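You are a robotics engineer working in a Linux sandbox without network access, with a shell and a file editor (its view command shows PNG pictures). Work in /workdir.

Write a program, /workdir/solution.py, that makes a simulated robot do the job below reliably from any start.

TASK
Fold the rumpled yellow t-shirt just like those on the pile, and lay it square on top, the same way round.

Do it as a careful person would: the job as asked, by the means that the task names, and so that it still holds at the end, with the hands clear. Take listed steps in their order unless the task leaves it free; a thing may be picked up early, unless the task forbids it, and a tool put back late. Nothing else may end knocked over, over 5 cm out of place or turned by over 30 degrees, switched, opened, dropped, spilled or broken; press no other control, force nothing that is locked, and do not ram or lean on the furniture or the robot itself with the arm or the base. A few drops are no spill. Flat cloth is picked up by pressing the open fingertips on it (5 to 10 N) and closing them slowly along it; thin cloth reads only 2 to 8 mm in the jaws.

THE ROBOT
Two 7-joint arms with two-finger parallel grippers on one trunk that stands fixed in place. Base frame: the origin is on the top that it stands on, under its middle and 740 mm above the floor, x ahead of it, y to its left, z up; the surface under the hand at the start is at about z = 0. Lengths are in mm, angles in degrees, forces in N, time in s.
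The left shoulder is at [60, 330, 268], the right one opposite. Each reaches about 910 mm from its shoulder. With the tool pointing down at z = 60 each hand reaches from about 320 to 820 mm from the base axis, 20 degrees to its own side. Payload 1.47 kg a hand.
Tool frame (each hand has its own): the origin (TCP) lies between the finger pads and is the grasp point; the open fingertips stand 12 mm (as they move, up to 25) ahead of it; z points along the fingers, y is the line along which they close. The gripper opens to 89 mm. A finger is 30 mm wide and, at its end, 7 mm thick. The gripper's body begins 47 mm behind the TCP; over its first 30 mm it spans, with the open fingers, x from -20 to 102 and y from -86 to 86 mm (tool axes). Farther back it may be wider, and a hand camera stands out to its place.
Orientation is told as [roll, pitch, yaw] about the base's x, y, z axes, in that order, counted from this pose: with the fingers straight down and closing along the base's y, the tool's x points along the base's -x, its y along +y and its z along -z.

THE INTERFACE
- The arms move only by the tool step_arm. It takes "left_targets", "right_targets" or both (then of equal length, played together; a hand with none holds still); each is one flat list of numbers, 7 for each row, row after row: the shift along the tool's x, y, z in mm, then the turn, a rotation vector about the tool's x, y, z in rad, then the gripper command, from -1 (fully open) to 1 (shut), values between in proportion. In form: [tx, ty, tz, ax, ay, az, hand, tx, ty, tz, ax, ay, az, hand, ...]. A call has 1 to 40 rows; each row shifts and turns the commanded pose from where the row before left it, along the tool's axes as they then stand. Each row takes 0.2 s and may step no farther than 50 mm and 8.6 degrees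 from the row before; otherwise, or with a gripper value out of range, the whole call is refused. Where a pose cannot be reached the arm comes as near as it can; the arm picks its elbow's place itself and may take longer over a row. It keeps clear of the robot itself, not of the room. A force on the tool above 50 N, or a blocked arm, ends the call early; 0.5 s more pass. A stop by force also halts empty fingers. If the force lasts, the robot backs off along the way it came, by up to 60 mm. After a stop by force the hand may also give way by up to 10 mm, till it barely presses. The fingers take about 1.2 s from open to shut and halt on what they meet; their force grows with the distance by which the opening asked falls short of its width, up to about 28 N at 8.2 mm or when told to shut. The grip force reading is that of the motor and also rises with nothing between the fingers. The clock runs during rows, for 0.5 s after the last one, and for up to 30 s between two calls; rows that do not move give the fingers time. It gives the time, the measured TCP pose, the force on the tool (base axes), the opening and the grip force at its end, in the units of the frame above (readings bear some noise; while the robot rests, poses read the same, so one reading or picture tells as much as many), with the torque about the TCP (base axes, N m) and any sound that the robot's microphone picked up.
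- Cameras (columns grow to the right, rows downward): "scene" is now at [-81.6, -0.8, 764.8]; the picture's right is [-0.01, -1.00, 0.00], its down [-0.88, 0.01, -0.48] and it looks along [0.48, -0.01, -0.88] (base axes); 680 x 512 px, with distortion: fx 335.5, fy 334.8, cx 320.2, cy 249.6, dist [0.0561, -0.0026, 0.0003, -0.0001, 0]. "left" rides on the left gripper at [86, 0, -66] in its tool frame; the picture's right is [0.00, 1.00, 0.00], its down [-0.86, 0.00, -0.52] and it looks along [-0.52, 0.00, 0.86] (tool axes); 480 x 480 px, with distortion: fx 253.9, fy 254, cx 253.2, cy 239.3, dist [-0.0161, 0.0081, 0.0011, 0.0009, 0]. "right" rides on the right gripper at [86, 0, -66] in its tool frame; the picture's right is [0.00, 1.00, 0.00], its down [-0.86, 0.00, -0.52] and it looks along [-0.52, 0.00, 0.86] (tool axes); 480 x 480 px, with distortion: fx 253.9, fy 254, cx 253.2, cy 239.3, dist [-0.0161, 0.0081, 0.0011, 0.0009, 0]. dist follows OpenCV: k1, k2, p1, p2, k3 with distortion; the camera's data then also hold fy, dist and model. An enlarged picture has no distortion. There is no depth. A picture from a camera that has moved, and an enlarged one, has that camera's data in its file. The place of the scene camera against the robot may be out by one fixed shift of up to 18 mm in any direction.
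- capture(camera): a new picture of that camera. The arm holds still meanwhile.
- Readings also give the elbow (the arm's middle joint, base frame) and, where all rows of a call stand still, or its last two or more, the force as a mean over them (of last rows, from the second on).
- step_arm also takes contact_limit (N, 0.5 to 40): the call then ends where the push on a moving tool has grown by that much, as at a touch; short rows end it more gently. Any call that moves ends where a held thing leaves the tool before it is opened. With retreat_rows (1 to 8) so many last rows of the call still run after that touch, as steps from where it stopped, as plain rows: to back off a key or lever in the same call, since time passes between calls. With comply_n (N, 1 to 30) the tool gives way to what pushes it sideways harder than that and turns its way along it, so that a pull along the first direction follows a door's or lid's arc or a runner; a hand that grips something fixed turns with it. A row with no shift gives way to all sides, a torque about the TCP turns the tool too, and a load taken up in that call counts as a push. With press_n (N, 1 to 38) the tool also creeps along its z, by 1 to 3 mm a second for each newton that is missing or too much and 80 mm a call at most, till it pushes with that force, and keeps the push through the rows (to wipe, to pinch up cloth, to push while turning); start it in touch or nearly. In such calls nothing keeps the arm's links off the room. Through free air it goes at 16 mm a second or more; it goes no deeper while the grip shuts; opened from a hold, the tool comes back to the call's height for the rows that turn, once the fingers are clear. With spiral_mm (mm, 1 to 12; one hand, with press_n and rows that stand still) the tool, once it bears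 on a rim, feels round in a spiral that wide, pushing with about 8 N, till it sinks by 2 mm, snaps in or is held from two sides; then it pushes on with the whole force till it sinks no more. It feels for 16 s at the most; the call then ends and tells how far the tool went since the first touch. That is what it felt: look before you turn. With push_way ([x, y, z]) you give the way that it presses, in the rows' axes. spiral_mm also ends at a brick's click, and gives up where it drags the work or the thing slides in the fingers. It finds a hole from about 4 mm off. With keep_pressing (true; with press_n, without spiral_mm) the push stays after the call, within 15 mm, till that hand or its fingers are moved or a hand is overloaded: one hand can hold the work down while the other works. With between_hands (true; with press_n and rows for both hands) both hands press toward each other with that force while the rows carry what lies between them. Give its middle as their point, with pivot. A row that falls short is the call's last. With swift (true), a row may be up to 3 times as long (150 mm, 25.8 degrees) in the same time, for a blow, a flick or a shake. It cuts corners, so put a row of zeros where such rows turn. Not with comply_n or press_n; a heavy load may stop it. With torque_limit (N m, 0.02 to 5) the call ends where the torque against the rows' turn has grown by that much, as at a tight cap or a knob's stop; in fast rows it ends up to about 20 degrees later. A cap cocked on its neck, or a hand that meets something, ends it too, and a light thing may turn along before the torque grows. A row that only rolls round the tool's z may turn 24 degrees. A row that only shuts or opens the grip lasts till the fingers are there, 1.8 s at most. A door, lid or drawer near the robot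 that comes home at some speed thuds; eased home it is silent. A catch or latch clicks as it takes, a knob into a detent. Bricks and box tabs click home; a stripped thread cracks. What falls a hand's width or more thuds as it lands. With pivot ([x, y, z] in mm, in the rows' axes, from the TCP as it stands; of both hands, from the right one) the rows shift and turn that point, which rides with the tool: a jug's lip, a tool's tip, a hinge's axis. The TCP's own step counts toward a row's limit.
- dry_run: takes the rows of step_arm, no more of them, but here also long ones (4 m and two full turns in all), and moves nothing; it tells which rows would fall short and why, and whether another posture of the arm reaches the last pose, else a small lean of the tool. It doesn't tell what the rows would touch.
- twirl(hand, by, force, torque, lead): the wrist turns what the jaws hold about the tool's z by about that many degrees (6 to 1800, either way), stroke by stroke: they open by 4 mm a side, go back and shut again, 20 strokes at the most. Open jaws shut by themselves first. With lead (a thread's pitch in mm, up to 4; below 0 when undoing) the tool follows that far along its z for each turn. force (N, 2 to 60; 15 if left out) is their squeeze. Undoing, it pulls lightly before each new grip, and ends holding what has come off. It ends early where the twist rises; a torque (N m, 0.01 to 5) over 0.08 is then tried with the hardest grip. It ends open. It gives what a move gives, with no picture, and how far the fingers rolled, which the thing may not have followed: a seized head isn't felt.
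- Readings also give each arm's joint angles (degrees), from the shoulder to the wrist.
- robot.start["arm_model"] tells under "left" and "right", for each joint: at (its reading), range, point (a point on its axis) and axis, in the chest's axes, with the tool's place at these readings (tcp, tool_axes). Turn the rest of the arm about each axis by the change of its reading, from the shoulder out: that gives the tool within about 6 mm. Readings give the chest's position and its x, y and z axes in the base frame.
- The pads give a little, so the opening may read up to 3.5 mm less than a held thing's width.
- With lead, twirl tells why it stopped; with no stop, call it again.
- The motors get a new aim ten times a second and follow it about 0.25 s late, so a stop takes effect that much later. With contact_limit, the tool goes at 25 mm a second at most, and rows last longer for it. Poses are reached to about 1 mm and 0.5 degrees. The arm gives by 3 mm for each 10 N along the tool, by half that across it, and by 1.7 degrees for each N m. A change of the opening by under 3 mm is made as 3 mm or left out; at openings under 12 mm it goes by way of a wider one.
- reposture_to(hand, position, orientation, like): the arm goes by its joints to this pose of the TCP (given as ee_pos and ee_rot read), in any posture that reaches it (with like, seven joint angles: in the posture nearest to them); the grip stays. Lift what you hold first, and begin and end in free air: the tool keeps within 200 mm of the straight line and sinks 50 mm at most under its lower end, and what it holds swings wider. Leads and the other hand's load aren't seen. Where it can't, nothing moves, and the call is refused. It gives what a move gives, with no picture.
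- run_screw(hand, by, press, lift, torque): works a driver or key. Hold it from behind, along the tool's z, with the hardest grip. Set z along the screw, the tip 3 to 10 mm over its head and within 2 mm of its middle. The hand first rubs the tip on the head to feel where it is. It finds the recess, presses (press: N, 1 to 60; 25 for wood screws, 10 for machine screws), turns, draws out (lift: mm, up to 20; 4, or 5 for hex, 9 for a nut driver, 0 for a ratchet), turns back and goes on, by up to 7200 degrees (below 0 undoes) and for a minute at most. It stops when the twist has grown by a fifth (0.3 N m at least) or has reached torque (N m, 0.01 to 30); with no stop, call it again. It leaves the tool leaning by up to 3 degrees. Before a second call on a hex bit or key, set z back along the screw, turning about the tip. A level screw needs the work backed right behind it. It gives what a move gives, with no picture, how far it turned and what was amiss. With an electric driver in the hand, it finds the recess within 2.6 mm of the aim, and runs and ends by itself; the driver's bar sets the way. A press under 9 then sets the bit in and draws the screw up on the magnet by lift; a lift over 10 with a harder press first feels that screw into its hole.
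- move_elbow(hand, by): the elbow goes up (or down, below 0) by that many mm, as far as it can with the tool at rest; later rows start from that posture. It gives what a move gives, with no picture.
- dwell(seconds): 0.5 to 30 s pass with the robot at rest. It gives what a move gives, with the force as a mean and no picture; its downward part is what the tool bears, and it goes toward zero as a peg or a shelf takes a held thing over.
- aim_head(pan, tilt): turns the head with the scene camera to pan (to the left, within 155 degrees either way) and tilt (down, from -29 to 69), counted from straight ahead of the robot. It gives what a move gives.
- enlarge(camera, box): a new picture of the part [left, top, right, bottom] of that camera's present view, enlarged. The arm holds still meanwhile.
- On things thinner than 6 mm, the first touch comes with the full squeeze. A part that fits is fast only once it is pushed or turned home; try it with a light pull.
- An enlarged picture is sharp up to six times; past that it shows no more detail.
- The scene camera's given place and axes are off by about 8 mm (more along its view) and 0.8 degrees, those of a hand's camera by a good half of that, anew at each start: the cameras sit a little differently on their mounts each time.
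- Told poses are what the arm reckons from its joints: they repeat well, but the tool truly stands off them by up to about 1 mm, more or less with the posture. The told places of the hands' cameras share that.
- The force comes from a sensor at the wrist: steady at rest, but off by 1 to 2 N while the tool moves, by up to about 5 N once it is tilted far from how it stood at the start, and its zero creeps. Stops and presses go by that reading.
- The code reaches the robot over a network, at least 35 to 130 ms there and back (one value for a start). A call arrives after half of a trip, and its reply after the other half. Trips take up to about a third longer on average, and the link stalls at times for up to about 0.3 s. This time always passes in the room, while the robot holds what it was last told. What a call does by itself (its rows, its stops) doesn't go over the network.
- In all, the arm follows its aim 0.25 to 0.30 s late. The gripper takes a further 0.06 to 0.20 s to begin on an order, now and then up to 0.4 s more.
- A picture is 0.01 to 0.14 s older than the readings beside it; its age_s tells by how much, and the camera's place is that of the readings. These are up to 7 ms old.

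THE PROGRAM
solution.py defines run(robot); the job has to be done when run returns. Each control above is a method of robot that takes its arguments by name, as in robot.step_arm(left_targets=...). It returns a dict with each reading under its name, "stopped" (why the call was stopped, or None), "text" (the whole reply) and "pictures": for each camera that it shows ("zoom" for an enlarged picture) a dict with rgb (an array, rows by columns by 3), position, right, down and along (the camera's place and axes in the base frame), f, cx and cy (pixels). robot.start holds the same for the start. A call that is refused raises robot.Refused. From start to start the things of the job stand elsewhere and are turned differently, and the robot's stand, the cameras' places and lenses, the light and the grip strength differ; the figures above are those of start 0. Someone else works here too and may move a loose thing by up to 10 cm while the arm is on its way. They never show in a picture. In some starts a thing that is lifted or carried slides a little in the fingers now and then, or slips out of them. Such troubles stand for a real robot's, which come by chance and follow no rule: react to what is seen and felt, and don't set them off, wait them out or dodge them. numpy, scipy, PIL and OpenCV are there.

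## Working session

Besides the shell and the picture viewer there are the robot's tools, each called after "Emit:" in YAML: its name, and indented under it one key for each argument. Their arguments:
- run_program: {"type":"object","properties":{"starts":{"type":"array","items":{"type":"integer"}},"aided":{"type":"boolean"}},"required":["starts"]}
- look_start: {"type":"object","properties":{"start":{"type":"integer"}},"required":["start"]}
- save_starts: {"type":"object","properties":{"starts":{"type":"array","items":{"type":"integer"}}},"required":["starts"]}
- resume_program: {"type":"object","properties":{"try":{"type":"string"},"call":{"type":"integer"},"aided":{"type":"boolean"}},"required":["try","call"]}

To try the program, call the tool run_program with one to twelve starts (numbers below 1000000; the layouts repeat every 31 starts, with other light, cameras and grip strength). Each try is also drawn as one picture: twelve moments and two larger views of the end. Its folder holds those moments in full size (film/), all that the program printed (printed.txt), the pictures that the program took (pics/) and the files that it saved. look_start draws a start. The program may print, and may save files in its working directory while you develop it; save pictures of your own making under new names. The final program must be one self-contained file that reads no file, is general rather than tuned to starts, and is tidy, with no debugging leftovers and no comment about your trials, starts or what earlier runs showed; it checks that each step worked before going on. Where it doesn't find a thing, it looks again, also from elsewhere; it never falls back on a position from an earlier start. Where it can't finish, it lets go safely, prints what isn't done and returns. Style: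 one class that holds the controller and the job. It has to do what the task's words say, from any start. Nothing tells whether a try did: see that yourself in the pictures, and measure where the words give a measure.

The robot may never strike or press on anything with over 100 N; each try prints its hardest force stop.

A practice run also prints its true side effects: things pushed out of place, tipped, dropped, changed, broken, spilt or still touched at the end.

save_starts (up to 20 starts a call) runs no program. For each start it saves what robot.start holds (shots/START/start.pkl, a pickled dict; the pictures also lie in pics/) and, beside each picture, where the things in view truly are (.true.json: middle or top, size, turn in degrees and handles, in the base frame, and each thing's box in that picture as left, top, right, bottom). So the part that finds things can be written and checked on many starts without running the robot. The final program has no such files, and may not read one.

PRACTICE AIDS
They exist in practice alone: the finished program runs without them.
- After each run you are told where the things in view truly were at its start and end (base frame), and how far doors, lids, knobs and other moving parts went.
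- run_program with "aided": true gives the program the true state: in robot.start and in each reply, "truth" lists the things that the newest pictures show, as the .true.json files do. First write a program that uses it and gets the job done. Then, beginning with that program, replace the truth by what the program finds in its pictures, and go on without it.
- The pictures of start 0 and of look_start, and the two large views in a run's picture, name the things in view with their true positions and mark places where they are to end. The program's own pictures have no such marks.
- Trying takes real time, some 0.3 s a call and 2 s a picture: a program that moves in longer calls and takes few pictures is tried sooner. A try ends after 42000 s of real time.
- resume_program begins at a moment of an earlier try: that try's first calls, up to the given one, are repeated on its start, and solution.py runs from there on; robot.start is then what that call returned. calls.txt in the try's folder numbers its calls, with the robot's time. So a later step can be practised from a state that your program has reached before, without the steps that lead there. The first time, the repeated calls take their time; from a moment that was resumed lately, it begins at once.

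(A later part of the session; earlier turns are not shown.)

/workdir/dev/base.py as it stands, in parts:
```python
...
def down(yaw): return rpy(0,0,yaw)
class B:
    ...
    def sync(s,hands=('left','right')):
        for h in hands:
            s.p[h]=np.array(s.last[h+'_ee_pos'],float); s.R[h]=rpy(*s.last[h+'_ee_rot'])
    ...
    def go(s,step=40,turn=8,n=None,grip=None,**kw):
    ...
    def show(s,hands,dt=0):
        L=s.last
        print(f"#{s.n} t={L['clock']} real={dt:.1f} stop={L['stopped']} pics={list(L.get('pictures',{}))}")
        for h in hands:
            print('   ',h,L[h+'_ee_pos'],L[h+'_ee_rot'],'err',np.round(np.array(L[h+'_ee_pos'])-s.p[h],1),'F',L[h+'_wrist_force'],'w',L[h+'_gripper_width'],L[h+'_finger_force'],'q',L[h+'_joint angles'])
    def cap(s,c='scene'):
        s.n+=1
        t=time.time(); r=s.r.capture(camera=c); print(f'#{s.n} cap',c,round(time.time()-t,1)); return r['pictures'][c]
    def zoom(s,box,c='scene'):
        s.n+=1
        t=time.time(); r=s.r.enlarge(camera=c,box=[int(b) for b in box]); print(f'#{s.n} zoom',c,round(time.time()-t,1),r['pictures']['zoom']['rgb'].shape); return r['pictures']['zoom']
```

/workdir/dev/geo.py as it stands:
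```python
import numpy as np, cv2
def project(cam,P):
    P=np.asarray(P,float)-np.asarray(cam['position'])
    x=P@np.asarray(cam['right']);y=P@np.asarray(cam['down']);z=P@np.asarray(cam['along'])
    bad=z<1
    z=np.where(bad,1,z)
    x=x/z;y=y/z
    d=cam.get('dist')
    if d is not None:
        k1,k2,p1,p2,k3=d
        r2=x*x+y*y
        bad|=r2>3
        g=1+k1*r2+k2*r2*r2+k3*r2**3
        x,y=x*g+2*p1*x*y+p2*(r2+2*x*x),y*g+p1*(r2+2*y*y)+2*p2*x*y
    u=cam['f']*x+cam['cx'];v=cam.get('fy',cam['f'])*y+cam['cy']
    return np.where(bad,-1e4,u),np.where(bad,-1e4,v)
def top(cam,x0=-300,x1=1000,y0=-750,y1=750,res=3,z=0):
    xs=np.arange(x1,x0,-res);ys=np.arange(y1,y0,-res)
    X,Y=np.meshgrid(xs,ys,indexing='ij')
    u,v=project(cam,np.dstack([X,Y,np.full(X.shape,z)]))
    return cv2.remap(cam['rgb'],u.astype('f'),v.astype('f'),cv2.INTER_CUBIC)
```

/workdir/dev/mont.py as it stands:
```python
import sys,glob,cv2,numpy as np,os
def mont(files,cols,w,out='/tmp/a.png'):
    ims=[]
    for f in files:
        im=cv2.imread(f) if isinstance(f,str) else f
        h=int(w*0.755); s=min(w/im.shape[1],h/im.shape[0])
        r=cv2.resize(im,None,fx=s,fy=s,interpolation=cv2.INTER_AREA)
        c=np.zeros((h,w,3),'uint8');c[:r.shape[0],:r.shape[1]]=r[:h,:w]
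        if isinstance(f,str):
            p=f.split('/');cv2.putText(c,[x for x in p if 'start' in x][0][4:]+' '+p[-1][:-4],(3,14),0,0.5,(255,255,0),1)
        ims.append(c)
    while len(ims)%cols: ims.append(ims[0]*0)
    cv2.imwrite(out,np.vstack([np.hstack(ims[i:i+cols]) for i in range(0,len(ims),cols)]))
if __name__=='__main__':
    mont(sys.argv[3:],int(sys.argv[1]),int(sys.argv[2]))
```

View /tmp/a.png

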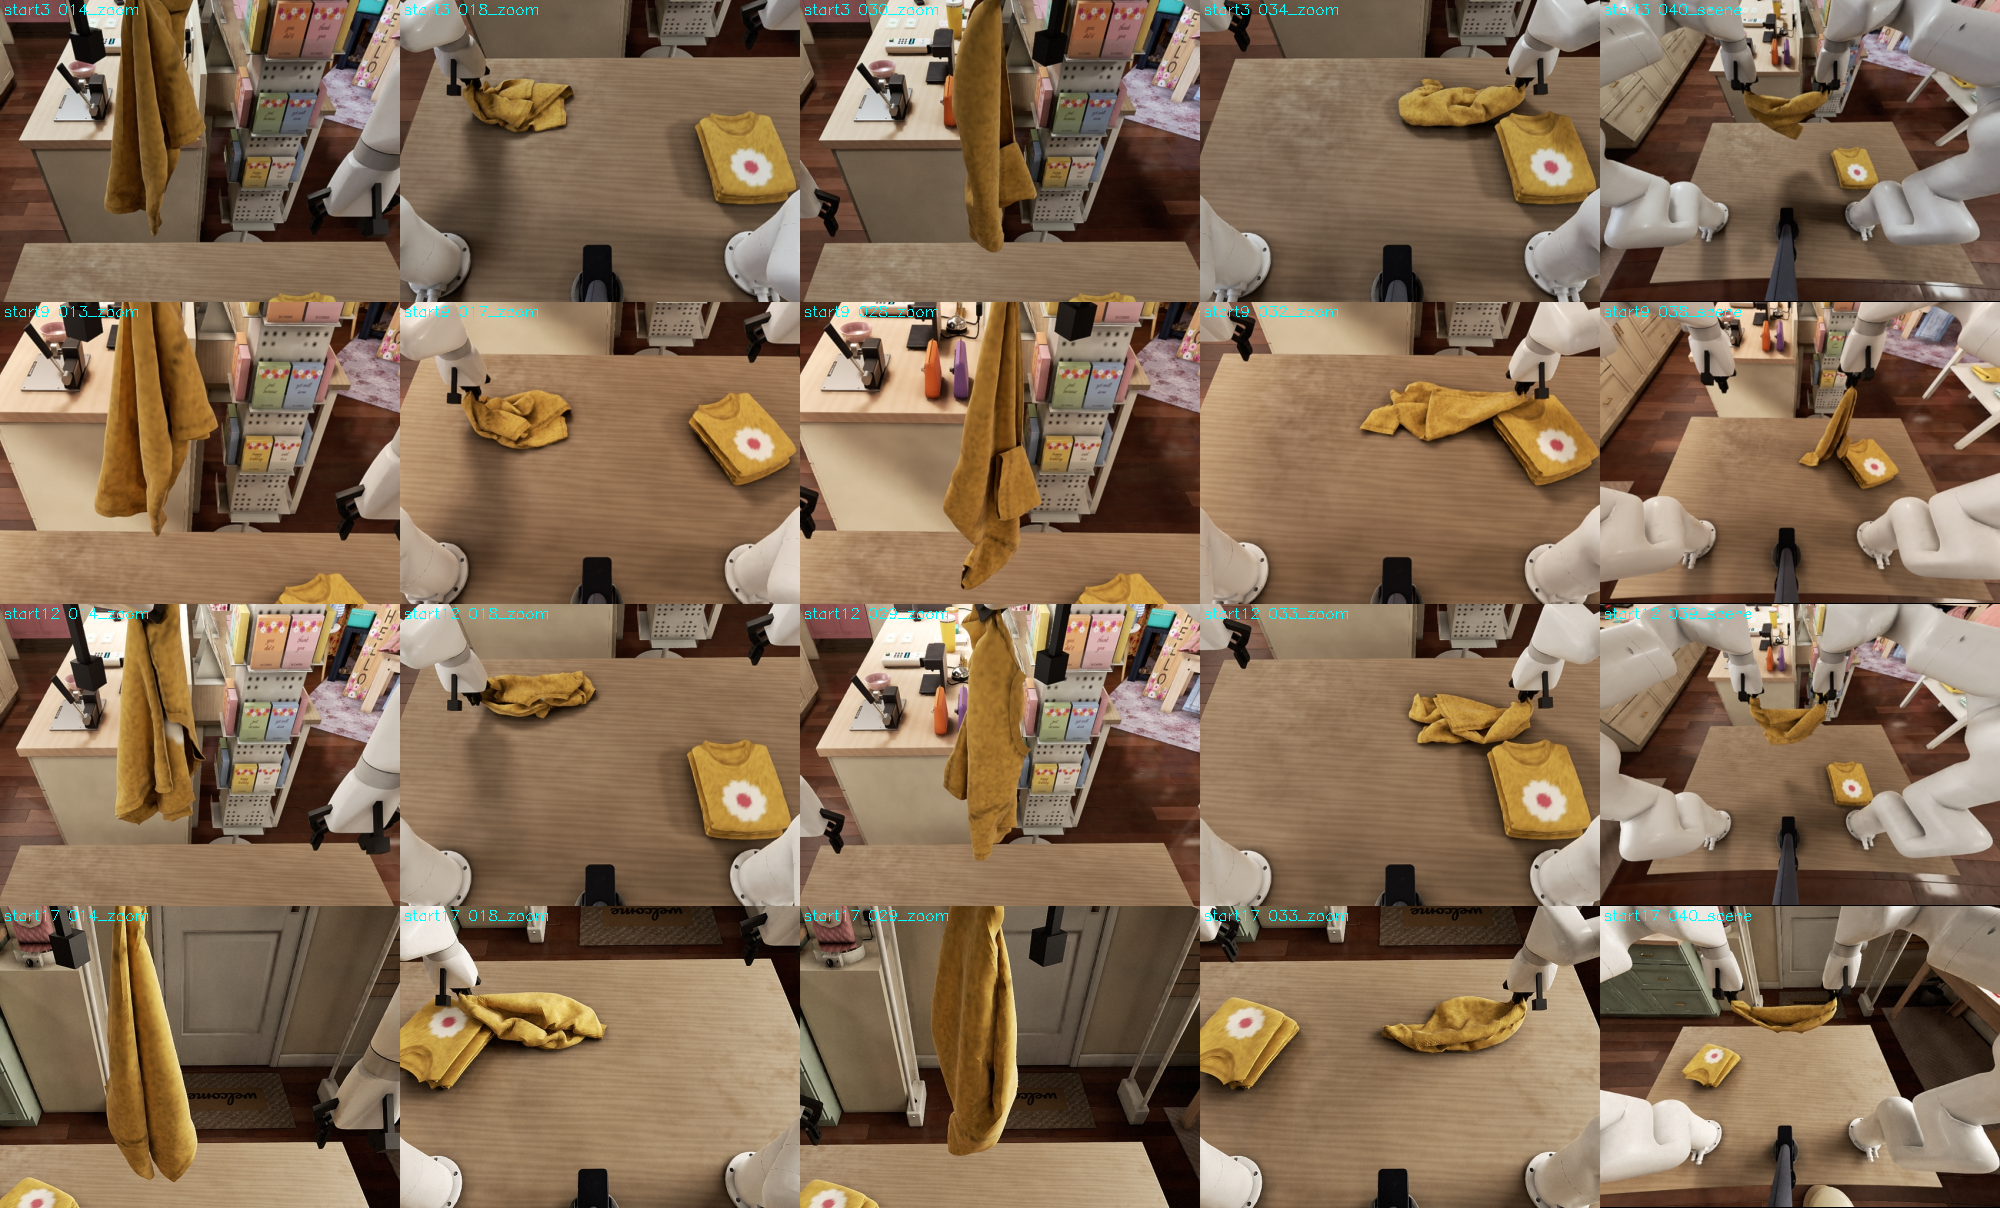

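```bash
cd /workdir; python3 dev/mont.py 3 680 runs/004_start9/pics/013_zoom.png runs/004_start9/pics/028_zoom.png runs/004_start9/pics/032_zoom.png runs/004_start12/pics/014_zoom.png runs/004_start12/pics/029_zoom.png runs/004_start3/pics/030_zoom.png; grep -h -E "own_corners" runs/004_start{3,9,12,17}/printed.txt | sed 's/corners.*top_z/ top/' ; sed -n 1,32p runs/004_start9/printed.txt | cut -c1-200
```

```text
[{'name': 'daisy t-shirt', 'centre': [416.0, 36.0, 520.0], ' top': 694.0, 'own_corners': [[352.0, 39.0, 329.0], [437.0, 44.0, 321.0], [488.0, 25.0, 459.0], [439.0, -27.0, 516.0]], 'lies_open': 0.12, 'neck': [457.0, -1.0, 689.0]}]
[{'name': 'daisy t-shirt', 'centre': [421.0, -31.0, 455.0], ' top': 699.0, 'own_corners': [[441.0, 16.0, 596.0], [441.0, -14.0, 684.0], [408.0, -59.0, 367.0], [501.0, -30.0, 287.0]], 'lies_open': 0.11, 'neck': [394.0, -65.0, 269.0]}]
[{'name': 'daisy t-shirt', 'centre': [413.0, 35.0, 518.0], ' top': 693.0, 'own_corners': [[363.0, 30.0, 326.0], [428.0, 39.0, 321.0], [476.0, 33.0, 452.0], [421.0, -31.0, 507.0]], 'lies_open': 0.12, 'neck': [455.0, 9.0, 680.0]}]
[{'name': 'daisy t-shirt', 'centre': [425.0, -34.0, 410.0], ' top': 697.0, 'own_corners': [[448.0, -9.0, 697.0], [495.0, -30.0, 412.0], [354.0, 9.0, 188.0], [359.0, -48.0, 366.0]], 'lies_open': 0.12, 'neck': [512.0, -65.0, 266.0]}]
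[{'name': 'daisy t-shirt', 'centre': [456.0, 29.0, 501.0], ' top': 715.0, 'own_corners': [[400.0, 7.0, 438.0], [489.0, 90.0, 286.0], [498.0, 25.0, 303.0], [449.0, 16.0, 695.0]], 'lies_open': 0.11, 'neck': [434.0, -25.0, 517.0]}]
[{'name': 'daisy t-shirt', 'centre': [422.0, -29.0, 479.0], ' top': 703.0, 'own_corners': [[454.0, -49.0, 251.0], [424.0, 54.0, 426.0], [451.0, -10.0, 686.0], [386.0, -34.0, 314.0]], 'lies_open': 0.1, 'neck': [399.0, -64.0, 560.0]}]
[{'name': 'daisy t-shirt', 'centre': [405.0, 40.0, 445.0], ' top': 703.0, 'own_corners': [[489.0, 43.0, 402.0], [366.0, -9.0, 234.0], [363.0, 39.0, 234.0], [427.0, 24.0, 656.0]], 'lies_open': 0.11, 'neck': [436.0, 89.0, 456.0]}]
[{'name': 'daisy t-shirt', 'centre': [433.0, -19.0, 504.0], ' top': 719.0, 'own_corners': [[481.0, -28.0, 498.0], [456.0, -18.0, 714.0], [451.0, -15.0, 678.0], [419.0, 23.0, 256.0]], 'lies_open': 0.11, 'neck': [460.0, -79.0, 441.0]}]
#1 t=1.8 real=4.3 stop=None pics=[]
    left [379.2, 330.5, 329.4] [-0.1, -0.1, 0.1] err [-0.8  0.5 -0.6] F [0.2, 0.0, -0.4] w 88.8 0.1 q [31.1, -34.6, -22.7, 128.6, -12.7, 83.9, -166.5]
    right [379.4, -330.6, 330.2] [0.1, 0.0, 0.0] err [-0.6 -0.6  0.2] F [0.1, 0.1, 0.1] w 88.8 0.0 q [53.9, -42.5, -36.8, 127.4, -23.8, 88.9, -154.5]
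#2 cap scene 1.8
tip [416.  83.] [0.32410037 0.9460227 ]
#3 zoom scene 1.4 (513, 680, 3)
#4 t=6.2 real=7.5 stop=None pics=[]
    left [410.4, 67.1, 130.7] [0.0, -0.2, 71.0] err [0.2 1.1 0.7] F [0.2, 0.2, 0.2] w 88.8 0.1 q [33.8, 1.8, 3.2, 132.1, -0.4, 46.1, -71.7]
#5 t=7.6 real=13.1 stop=None pics=[]
    left [410.7, 66.4, 18.2] [0.1, -0.2, 71.0] err [0.5 0.4 1.2] F [-0.1, 0.0, 2.0] w 88.8 0.1 q [33.4, 17.1, 3.3, 135.3, -2.3, 27.8, -70.3]
#6 t=12.7 real=153.8 stop=None pics=[]
    left [411.6, 66.1, 29.3] [-0.1, 0.2, 71.0] err [ 1.4  0.1 12.3] F [-0.2, 1.1, 6.1] w 8.0 27.5 q [32.8, 15.3, 3.8, 135.4, -1.7, 29.2, -71.0]
#7 t=14.9 real=68.6 stop=None pics=[]
    left [411.0, 65.5, 196.8] [0.0, 0.1, 71.0] err [-0.6 -0.6 -3.2] F [0.0, -0.1, -0.2] w 8.0 26.8 q [31.6, -3.7, 5.3, 126.5, 0.6, 57.2, -72.5]
#8 t=18.5 real=91.5 stop=None pics=[]
    left [419.6, 27.4, 685.9] [0.8, -60.0, -30.4] err [-0.4 -2.6 -4.1] F [0.8, 0.0, -0.3] w 7.2 25.3 q [50.3, -24.6, -2.9, 94.3, -20.5, 53.0, -159.6]
#9 t=19.7 real=26.4 stop=None pics=[]
    left [419.4, 27.4, 686.5] [0.7, -60.1, -30.3] err [-0.6 -2.6 -3.5] F [0.8, -0.1, 0.0] w 7.2 25.1 q [50.2, -24.5, -2.8, 94.1, -20.5, 53.1, -159.5]
[{'name': 'daisy t-shirt', 'centre': [413.0, 35.0, 518.0], 'corners': [[502.0, -6.0, 656.0], [415.0, 132.0, 351.0], [339.0, 29.0, 428.0], [383.0, -53.0, 509.0]], 'top_z': 693.0, 'own_corners': [[363.0
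#10 zoom scene 2.8 (513, 680, 3)
#11 t=22.1 real=55.5 stop=None pics=[]
    left [499.4, -111.0, 556.8] [0.4, -44.8, -30.2] err [-0.6 -1.  -3.2] F [0.3, -0.1, -0.2] w 7.2 24.7 q [50.7, 4.0, -1.4, 77.7, -16.5, 56.3, -156.7]
#12 t=26.9 real=115.5 stop=None pics=[]
    left [498.0, 330.4, 67.7] [0.4, 0.0, -0.2] err [-2.   0.4 -2.3] F [-0.5, -0.8, -0.1] w 7.2 24.8 q [105.9, -37.0, -104.0, 131.5, -49.8, 50.6, -144.6]
#13 zoom scene 3.8 (513, 680, 3)
tip [392.  86.] [-0.45344436 -0.89128459] 266.8332812825267
#14 t=30.4 real=96.0 stop=None pics=[]
    right [400.3, 102.5, 130.4] [0.1, 0.1, -117.2] err [0.1 0.5 0.4] F [-0.1, 0.2, 0.5] w 88.8 0.0 q [63.0, 21.5, -12.4, 106.1, 5.6, 52.8, -14.8]
#15 t=31.8 real=62.9 stop=None pics=[]
    right [400.1, 102.2, 17.2] [0.0, -0.1, -117.0] err [-0.1  0.2  0.2] F [-0.3, -0.1, 0.0] w 88.8 0.1 q [60.5, 33.1, -9.3, 109.2, 8.1, 38.4, -16.7]
#16 t=41.8 real=302.0 stop=None pics=[]
    right [401.6, 103.1, 26.4] [0.4, 0.4, -117.1] err [1.4 1.1 9.4] F [0.5, -1.0, 6.7] w 6.0 13.9 q [60.6, 32.0, -9.4, 109.4, 7.5, 38.7, -16.1]
```

View /tmp/a.png

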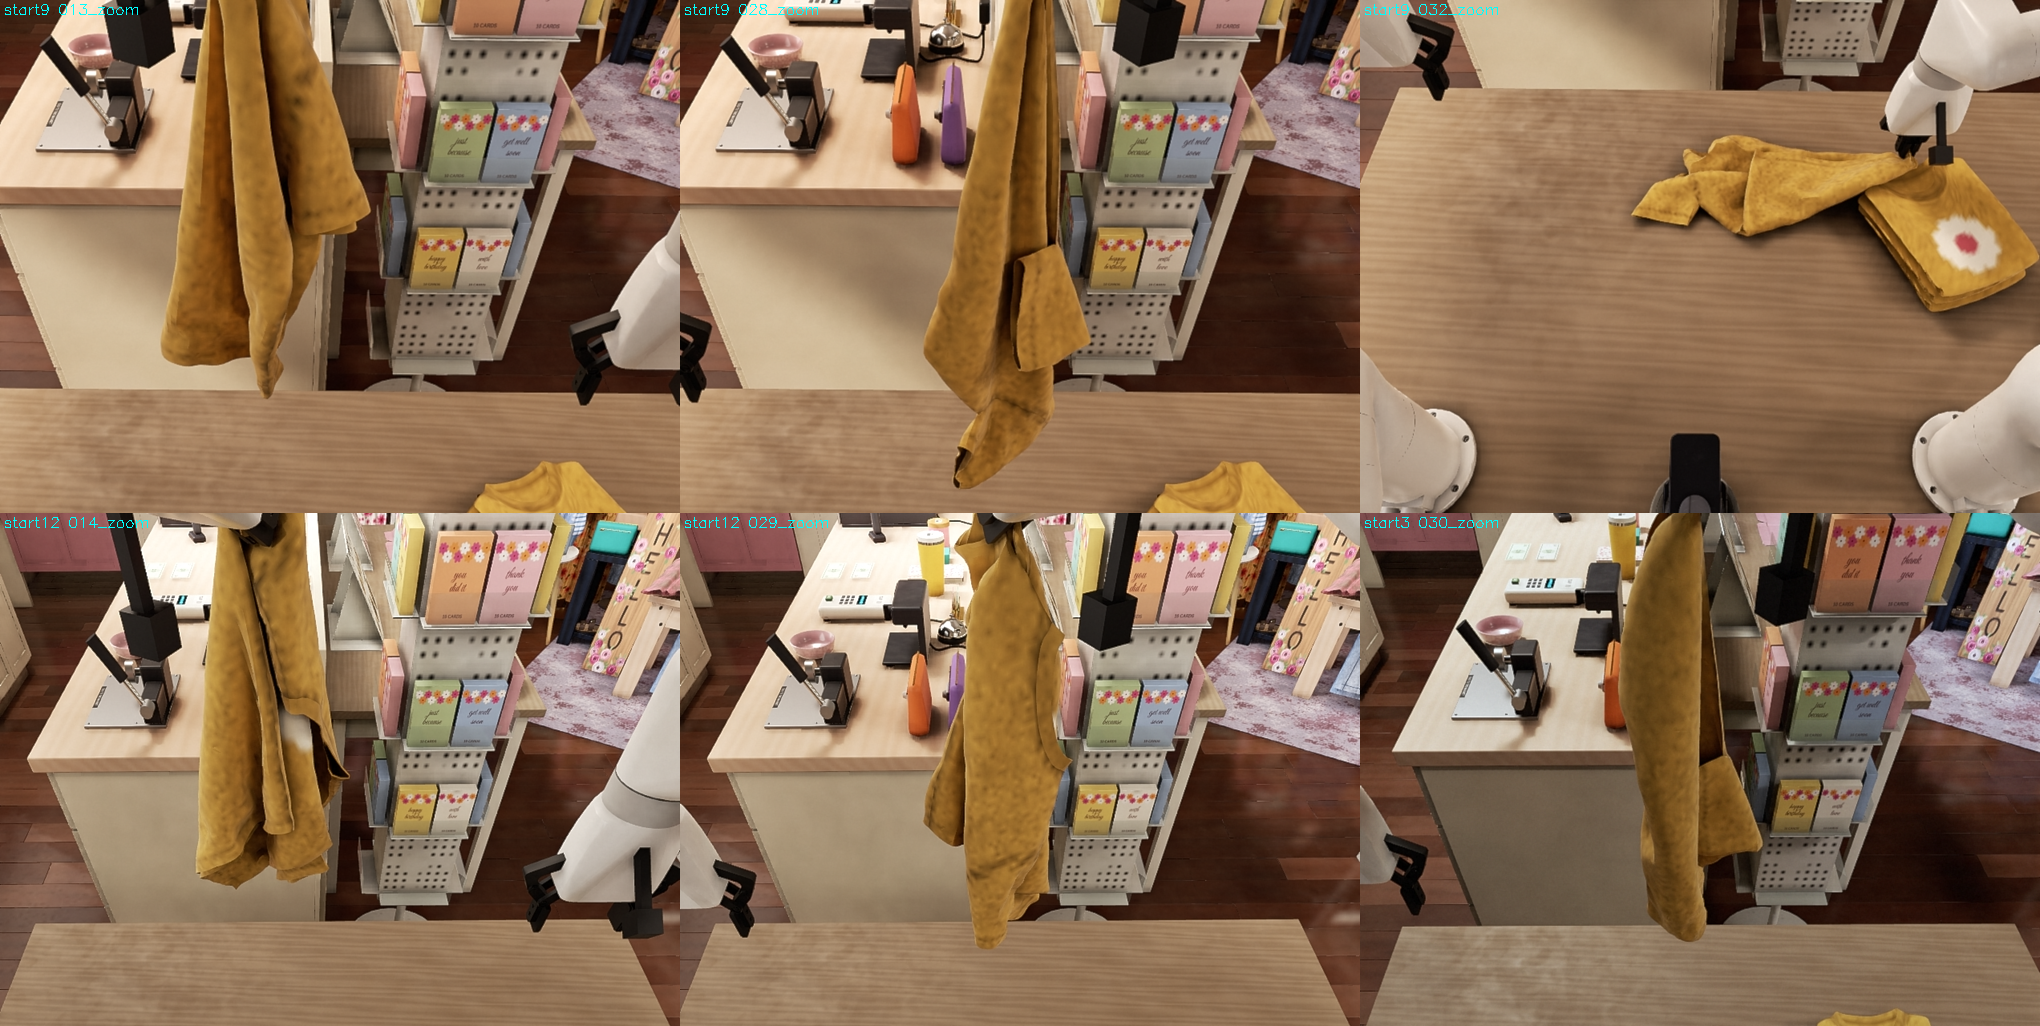

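```bash
cd /workdir
python3 -c "
import json,pickle,numpy as np
for s in list(range(34))+[39,62]:
    t=sum([json.load(open(f'shots/{s}/pics/000_{c}.true.json'))['things'] for c in ('scene','left','right')],[])
    sh=[x for x in t if x['name']=='daisy t-shirt'][0]
    p=sorted([x for x in t if x['name'].startswith('folded')],key=lambda x:-x['centre'][2])
    print(s,sh['centre'][:2],'pile',*( (p[0]['centre'],p[0]['yaw']) if p else ()),end=' | ' if s%2==0 else '\n')
"
cat > dev/e3.py <<'E'
def run(robot):
    b=B(robot)
    def nat(h,p,rel=180):
        s=1 if h=='left' else -1
        a=np.degrees(np.arctan2(p[1]-330*s,p[0]-60))
        return a+s*rel
    for h,s in(('left',1),('right',-1)):
        t=time.time()
        try:
            b.last=robot.reposture_to(hand=h,position=[380,330*s,330],orientation=[0,0,180],like=[0,-25,0,128,0,78,0]); b.sync(); b.show([h],time.time()-t)
        except robot.Refused as e: print('refused',e)
    b.cap()
    for name,lean,rel in(('down',0,180),('down cam side',0,90),('lean in 30',-30,180),('lean out 35',35,180)):
        print(name)
        for x in(120,170,220,280,350,450,550,650,750):
            row=''
            for y in range(600,-601,-60):
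                p=np.array([x,y,40.]);yaw=nat('left',p,rel);a=nat('left',p,0)
                R=Rot.from_rotvec(np.radians(lean)*np.array([np.sin(np.radians(a)),-np.cos(np.radians(a)),0])).as_matrix()@down(yaw)
                rows=[];q,Q=b.p['left'],b.R['left']
                for pp,RR in((p+[0,0,200],R),(p,R)):
                    rows+=[*(Q.T@(pp-q)),*Rot.from_matrix(Q.T@RR).as_rotvec(),-1];q,Q=pp,RR
                r=robot.dry_run(left_targets=[float(v) for v in rows])
                tx=r['text']
                row+='.' if 'every row' in tx else '1' if 'row 2' not in tx else 'j' if 'joint' in tx else 'X'
                if y in(360,0) and 'every' not in tx and x<300: print('    ',x,y,tx[27:230])
            print(x,row)
    for k in range(3):
        b.go(left=([330+100*k,180,130+60*k],Rot.from_rotvec([-1.0,0,0]).as_matrix()@down(120),1),right=([330+100*k,-120,130+60*k],Rot.from_rotvec([1.0,0,0]).as_matrix()@down(-120),1))
        b.zoom([170,60,510,315])
E
cat dev/base.py dev/geo.py dev/vis.py dev/e3.py > solution.py
```

```text
0 [276.0, -11.0] pile [280.0, -265.0, 52.0] -119.0 | 1 [190.0, -10.0] pile [518.0, -266.0, 52.0] -22.0
2 [269.0, 144.0] pile [302.0, -238.0, 52.0] -59.0 | 3 [295.0, -15.0] pile [302.0, -350.0, 52.0] -87.0
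4 [327.0, 125.0] pile [274.0, -212.0, 52.0] -94.0 | 5 [324.0, -53.0] pile [318.0, -359.0, 52.0] -115.0
6 [173.0, 52.0] pile [515.0, -295.0, 52.0] -69.0 | 7 [272.0, 58.0] pile [328.0, -267.0, 52.0] -109.0
8 [329.0, 126.0] pile [305.0, 484.0, 52.0] 111.0 | 9 [379.0, -25.0] pile [390.0, -361.0, 52.0] -65.0
10 [311.0, 39.0] pile | 11 [328.0, -6.0] pile [331.0, 433.0, 52.0] 117.0
12 [395.0, -13.0] pile [261.0, -313.0, 52.0] -88.0 | 13 [336.0, 34.0] pile [280.0, -408.0, 52.0] -112.0
14 [239.0, 87.0] pile [367.0, -277.0, 52.0] -96.0 | 15 [237.0, 88.0] pile [303.0, 436.0, 52.0] 107.0
16 [266.0, -58.0] pile [301.0, -444.0, 52.0] -94.0 | 17 [315.0, -62.0] pile [391.0, 372.0, 52.0] 61.0
18 [238.0, 64.0] pile [320.0, -341.0, 52.0] -60.0 | 19 [174.0, 19.0] pile [280.0, -205.0, 52.0] -108.0
20 [359.0, -89.0] pile [373.0, -374.0, 52.0] -116.0 | 21 [333.0, 43.0] pile [396.0, -252.0, 52.0] -97.0
22 [226.0, 0.0] pile [283.0, -331.0, 52.0] -72.0 | 23 [347.0, -109.0] pile [379.0, 208.0, 52.0] 73.0
24 [314.0, 23.0] pile [321.0, -415.0, 52.0] -106.0 | 25 [323.0, -15.0] pile [331.0, -249.0, 52.0] -77.0
26 [199.0, -32.0] pile [293.0, -505.0, 52.0] -71.0 | 27 [271.0, 116.0] pile [380.0, -116.0, 52.0] -100.0
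28 [370.0, -27.0] pile [403.0, -310.0, 52.0] -78.0 | 29 [280.0, 131.0] pile [399.0, -183.0, 52.0] -94.0
30 [351.0, 123.0] pile [367.0, -325.0, 52.0] -63.0 | 31 [276.0, -11.0] pile [280.0, -265.0, 52.0] -119.0
32 [190.0, -10.0] pile [518.0, -266.0, 52.0] -22.0 | 33 [269.0, 144.0] pile [302.0, -238.0, 52.0] -59.0
39 [329.0, 126.0] pile [305.0, 484.0, 52.0] 111.0
62 [276.0, -11.0] pile [280.0, -265.0, 52.0] -119.0 | 
```

Emit:
run_program:
  starts: [4]

```text
start 4: the program ran to its end; ended at 109 s after 765 calls; force stops 0; side effects: none; picture: runs/005_start4/film.png
truly, at the start (base frame, mm): daisy t-shirt middle [327.0, 125.0, 26.0], its own corners (two of the hem, then the upper outer ends) [[345.0, 122.0, 1.0], [300.0, 171.0, 1.0], [270.0, 201.0, 5.0], [407.0, 68.0, 1.0]], the middle of its top edge [300.0, 237.0, 1.0], 24% lying open; folded daisy t-shirt middle [274.0, -212.0, 52.0], turned -94.0 degrees; folded daisy t-shirt middle [280.0, -210.0, 31.0], turned -93.0 degrees; folded daisy t-shirt middle [274.0, -218.0, 10.0], turned -96.0 degrees
truly, at the end (base frame, mm): daisy t-shirt middle [327.0, 125.0, 26.0], its own corners (two of the hem, then the upper outer ends) [[345.0, 122.0, 1.0], [300.0, 171.0, 1.0], [270.0, 201.0, 5.0], [407.0, 68.0, 1.0]], the middle of its top edge [300.0, 237.0, 1.0], 24% lying open; folded daisy t-shirt middle [274.0, -212.0, 52.0], turned -94.0 degrees; folded daisy t-shirt middle [280.0, -210.0, 31.0], turned -93.0 degrees; folded daisy t-shirt middle [274.0, -218.0, 10.0], turned -96.0 degrees
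 360  row 2 (row 2: the arm would meet the robot's body; short by 200.0 mm and 0.0 degrees; no clear posture reaches the last pose from here)
120 ....XX......X11111111
170 .............11111111
220 ..............1111111
280 ............X11111111
350 ............X11111111
450 ............111111111
550 1........111111111111
650 111111111111111111111
750 111111111111111111111
lean out 35
     120 360  row 1, 2 (row 1: the arm would meet the robot's body; short by 75.0 mm and 12.0 degrees; no clear posture reaches the last pose from here)
120 jj111111Xj...11111111
     170 360  row 1, 2 (row 1: joint 2 at its end (1 is at the shoulder); short by 42.0 mm and 7.0 degrees; no clear posture reaches the last pose from here)
170 jj111111jj....1111111
     220 360  row 1, 2 (row 1: joint 2 at its end (1 is at the shoulder); short by 16.0 mm and 3.0 degrees; no clear posture reaches the last pose from here; it does with the tool turned by [-21.0, 18.0, -12.0] degre
220 .jj1111Xj.......X..11
     280 360  row 2 (row 2: joint 2, 4 at its end (1 is at the shoulder); short by 184.0 mm and 0.0 degrees; no clear posture reaches the last pose from here; it does with the tool turned by [-10.0, 9.0, -6.0] degree
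280 ..jjjXjj...........11
350 ....jj...........1111
450 ...............111111
550 ................11111
650 ...............111111
750 .............11111111
#2 t=105.5 real=6.8 stop=None pics=[]
    left [331.0, 179.4, 129.3] [37.8, 46.8, 136.9] err [ 1.  -0.6 -0.7] F [0.5, -1.0, 0.2] w 0.0 22.0 q [52.0, -27.0, -58.3, 164.2, 50.9, 46.9, -103.6]
    right [329.1, -118.7, 129.9] [-38.5, 46.6, -137.0] err [-0.9  1.3 -0.1] F [-0.9, 0.7, -1.1] w 0.0 22.4 q [62.2, -22.9, -52.5, 163.3, 67.8, 42.0, -106.8]
#3 zoom scene 2.1 (513, 680, 3)
#4 t=106.8 real=3.4 stop=None pics=[]
    left [431.1, 179.7, 189.9] [37.6, 46.6, 136.7] err [ 1.1 -0.3 -0.1] F [0.4, -0.7, -0.1] w 0.0 21.6 q [63.7, -14.2, -66.2, 143.2, 54.0, 59.3, -97.6]
    right [429.0, -118.4, 189.9] [-38.3, 46.5, -136.9] err [-1.   1.6 -0.1] F [-1.0, 0.9, -1.2] w 0.0 22.1 q [64.7, -10.1, -57.3, 143.2, 64.1, 56.1, -97.6]
#5 zoom scene 1.4 (513, 680, 3)
#6 t=108.3 real=3.4 stop=None pics=[]
    left [530.8, 179.2, 249.0] [37.6, 46.7, 136.7] err [ 0.8 -0.8 -1. ] F [0.2, -0.7, -0.4] w 0.0 21.8 q [59.0, 16.5, -70.1, 118.1, 70.4, 87.4, -97.8]
    right [529.8, -118.8, 248.8] [-38.3, 46.6, -137.0] err [-0.2  1.2 -1.2] F [-1.0, 0.5, -1.2] w 0.0 21.9 q [59.2, 11.8, -59.9, 119.2, 71.2, 77.7, -93.0]
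#7 zoom scene 1.4 (513, 680, 3)
```

```bash
cd /workdir; grep -v '^     ' runs/005_start4/printed.txt | head -42 | cut -c1-200; grep '^     ' runs/005_start4/printed.txt | head -6 | cut -c1-200;  python3 dev/mont.py 2 680 $(ls runs/005_start4/pics/*.png | tail -4)
```

```text
#0 t=3.9 real=9.0 stop=None pics=[]
    left [379.7, 329.9, 330.4] [0.0, 0.0, 179.7] err [0. 0. 0.] F [-0.2, 0.2, -0.1] w 88.8 0.0 q [0.1, -31.0, 0.0, 128.7, 0.0, 82.3, -0.2]
#0 t=7.4 real=9.1 stop=None pics=[]
    right [379.7, -330.8, 330.1] [0.1, 0.2, 179.9] err [0. 0. 0.] F [0.0, 0.0, 0.2] w 88.8 0.0 q [-1.2, -31.2, 0.9, 129.0, 0.3, 82.0, -0.4]
#1 cap scene 2.4
down
120 ..jX11Xj.....11111111
170 ...jXXj......X1111111
220 ....jj..........11111
280 ................11111
350 ..............X111111
450 ..............1111111
550 .............11111111
650 ...........1111111111
750 1111..111111111111111
down cam side
120 ..j1111j.....11111111
170 ...X111......11111111
220 ....jj........XX11111
280 ................11111
350 ..............X111111
450 ...............111111
550 .............11111111
650 ...........1111111111
750 1111.1111111111111111
lean in 30
120 ....XX......X11111111
170 .............11111111
220 ..............1111111
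280 ............X11111111
350 ............X11111111
450 ............111111111
550 1........111111111111
650 111111111111111111111
750 111111111111111111111
lean out 35
120 jj111111Xj...11111111
170 jj111111jj....1111111
220 .jj1111Xj.......X..11
280 ..jjjXjj...........11
350 ....jj...........1111
450 ...............111111
     120 360  row 1, 2 (row 1: the arm would meet the robot's body; short by 25.0 mm and 2.0 degrees; no clear posture reaches the last pose from here)
     170 360  row 2 (row 2: the arm would meet the robot's body; short by 185.0 mm and 0.0 degrees; no clear posture reaches the last pose from here; it does with the tool turned by [-13.0, 7.0, 0.0] 
     220 360  row 2 (row 2: joint 2, 4 at its end (1 is at the shoulder); short by 21.0 mm and 0.0 degrees; another posture of the arm reaches the last pose)
     120 360  row 1, 2 (row 1: the arm would meet the robot's body; short by 65.0 mm and 15.0 degrees; no clear posture reaches the last pose from here)
     170 360  row 1, 2 (row 1: the arm would meet the robot's body; short by 30.0 mm and 9.0 degrees; no clear posture reaches the last pose from here)
     220 360  row 2 (row 2: joint 2, 4 at its end (1 is at the shoulder); short by 21.0 mm and 0.0 degrees; another posture of the arm reaches the last pose)
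```

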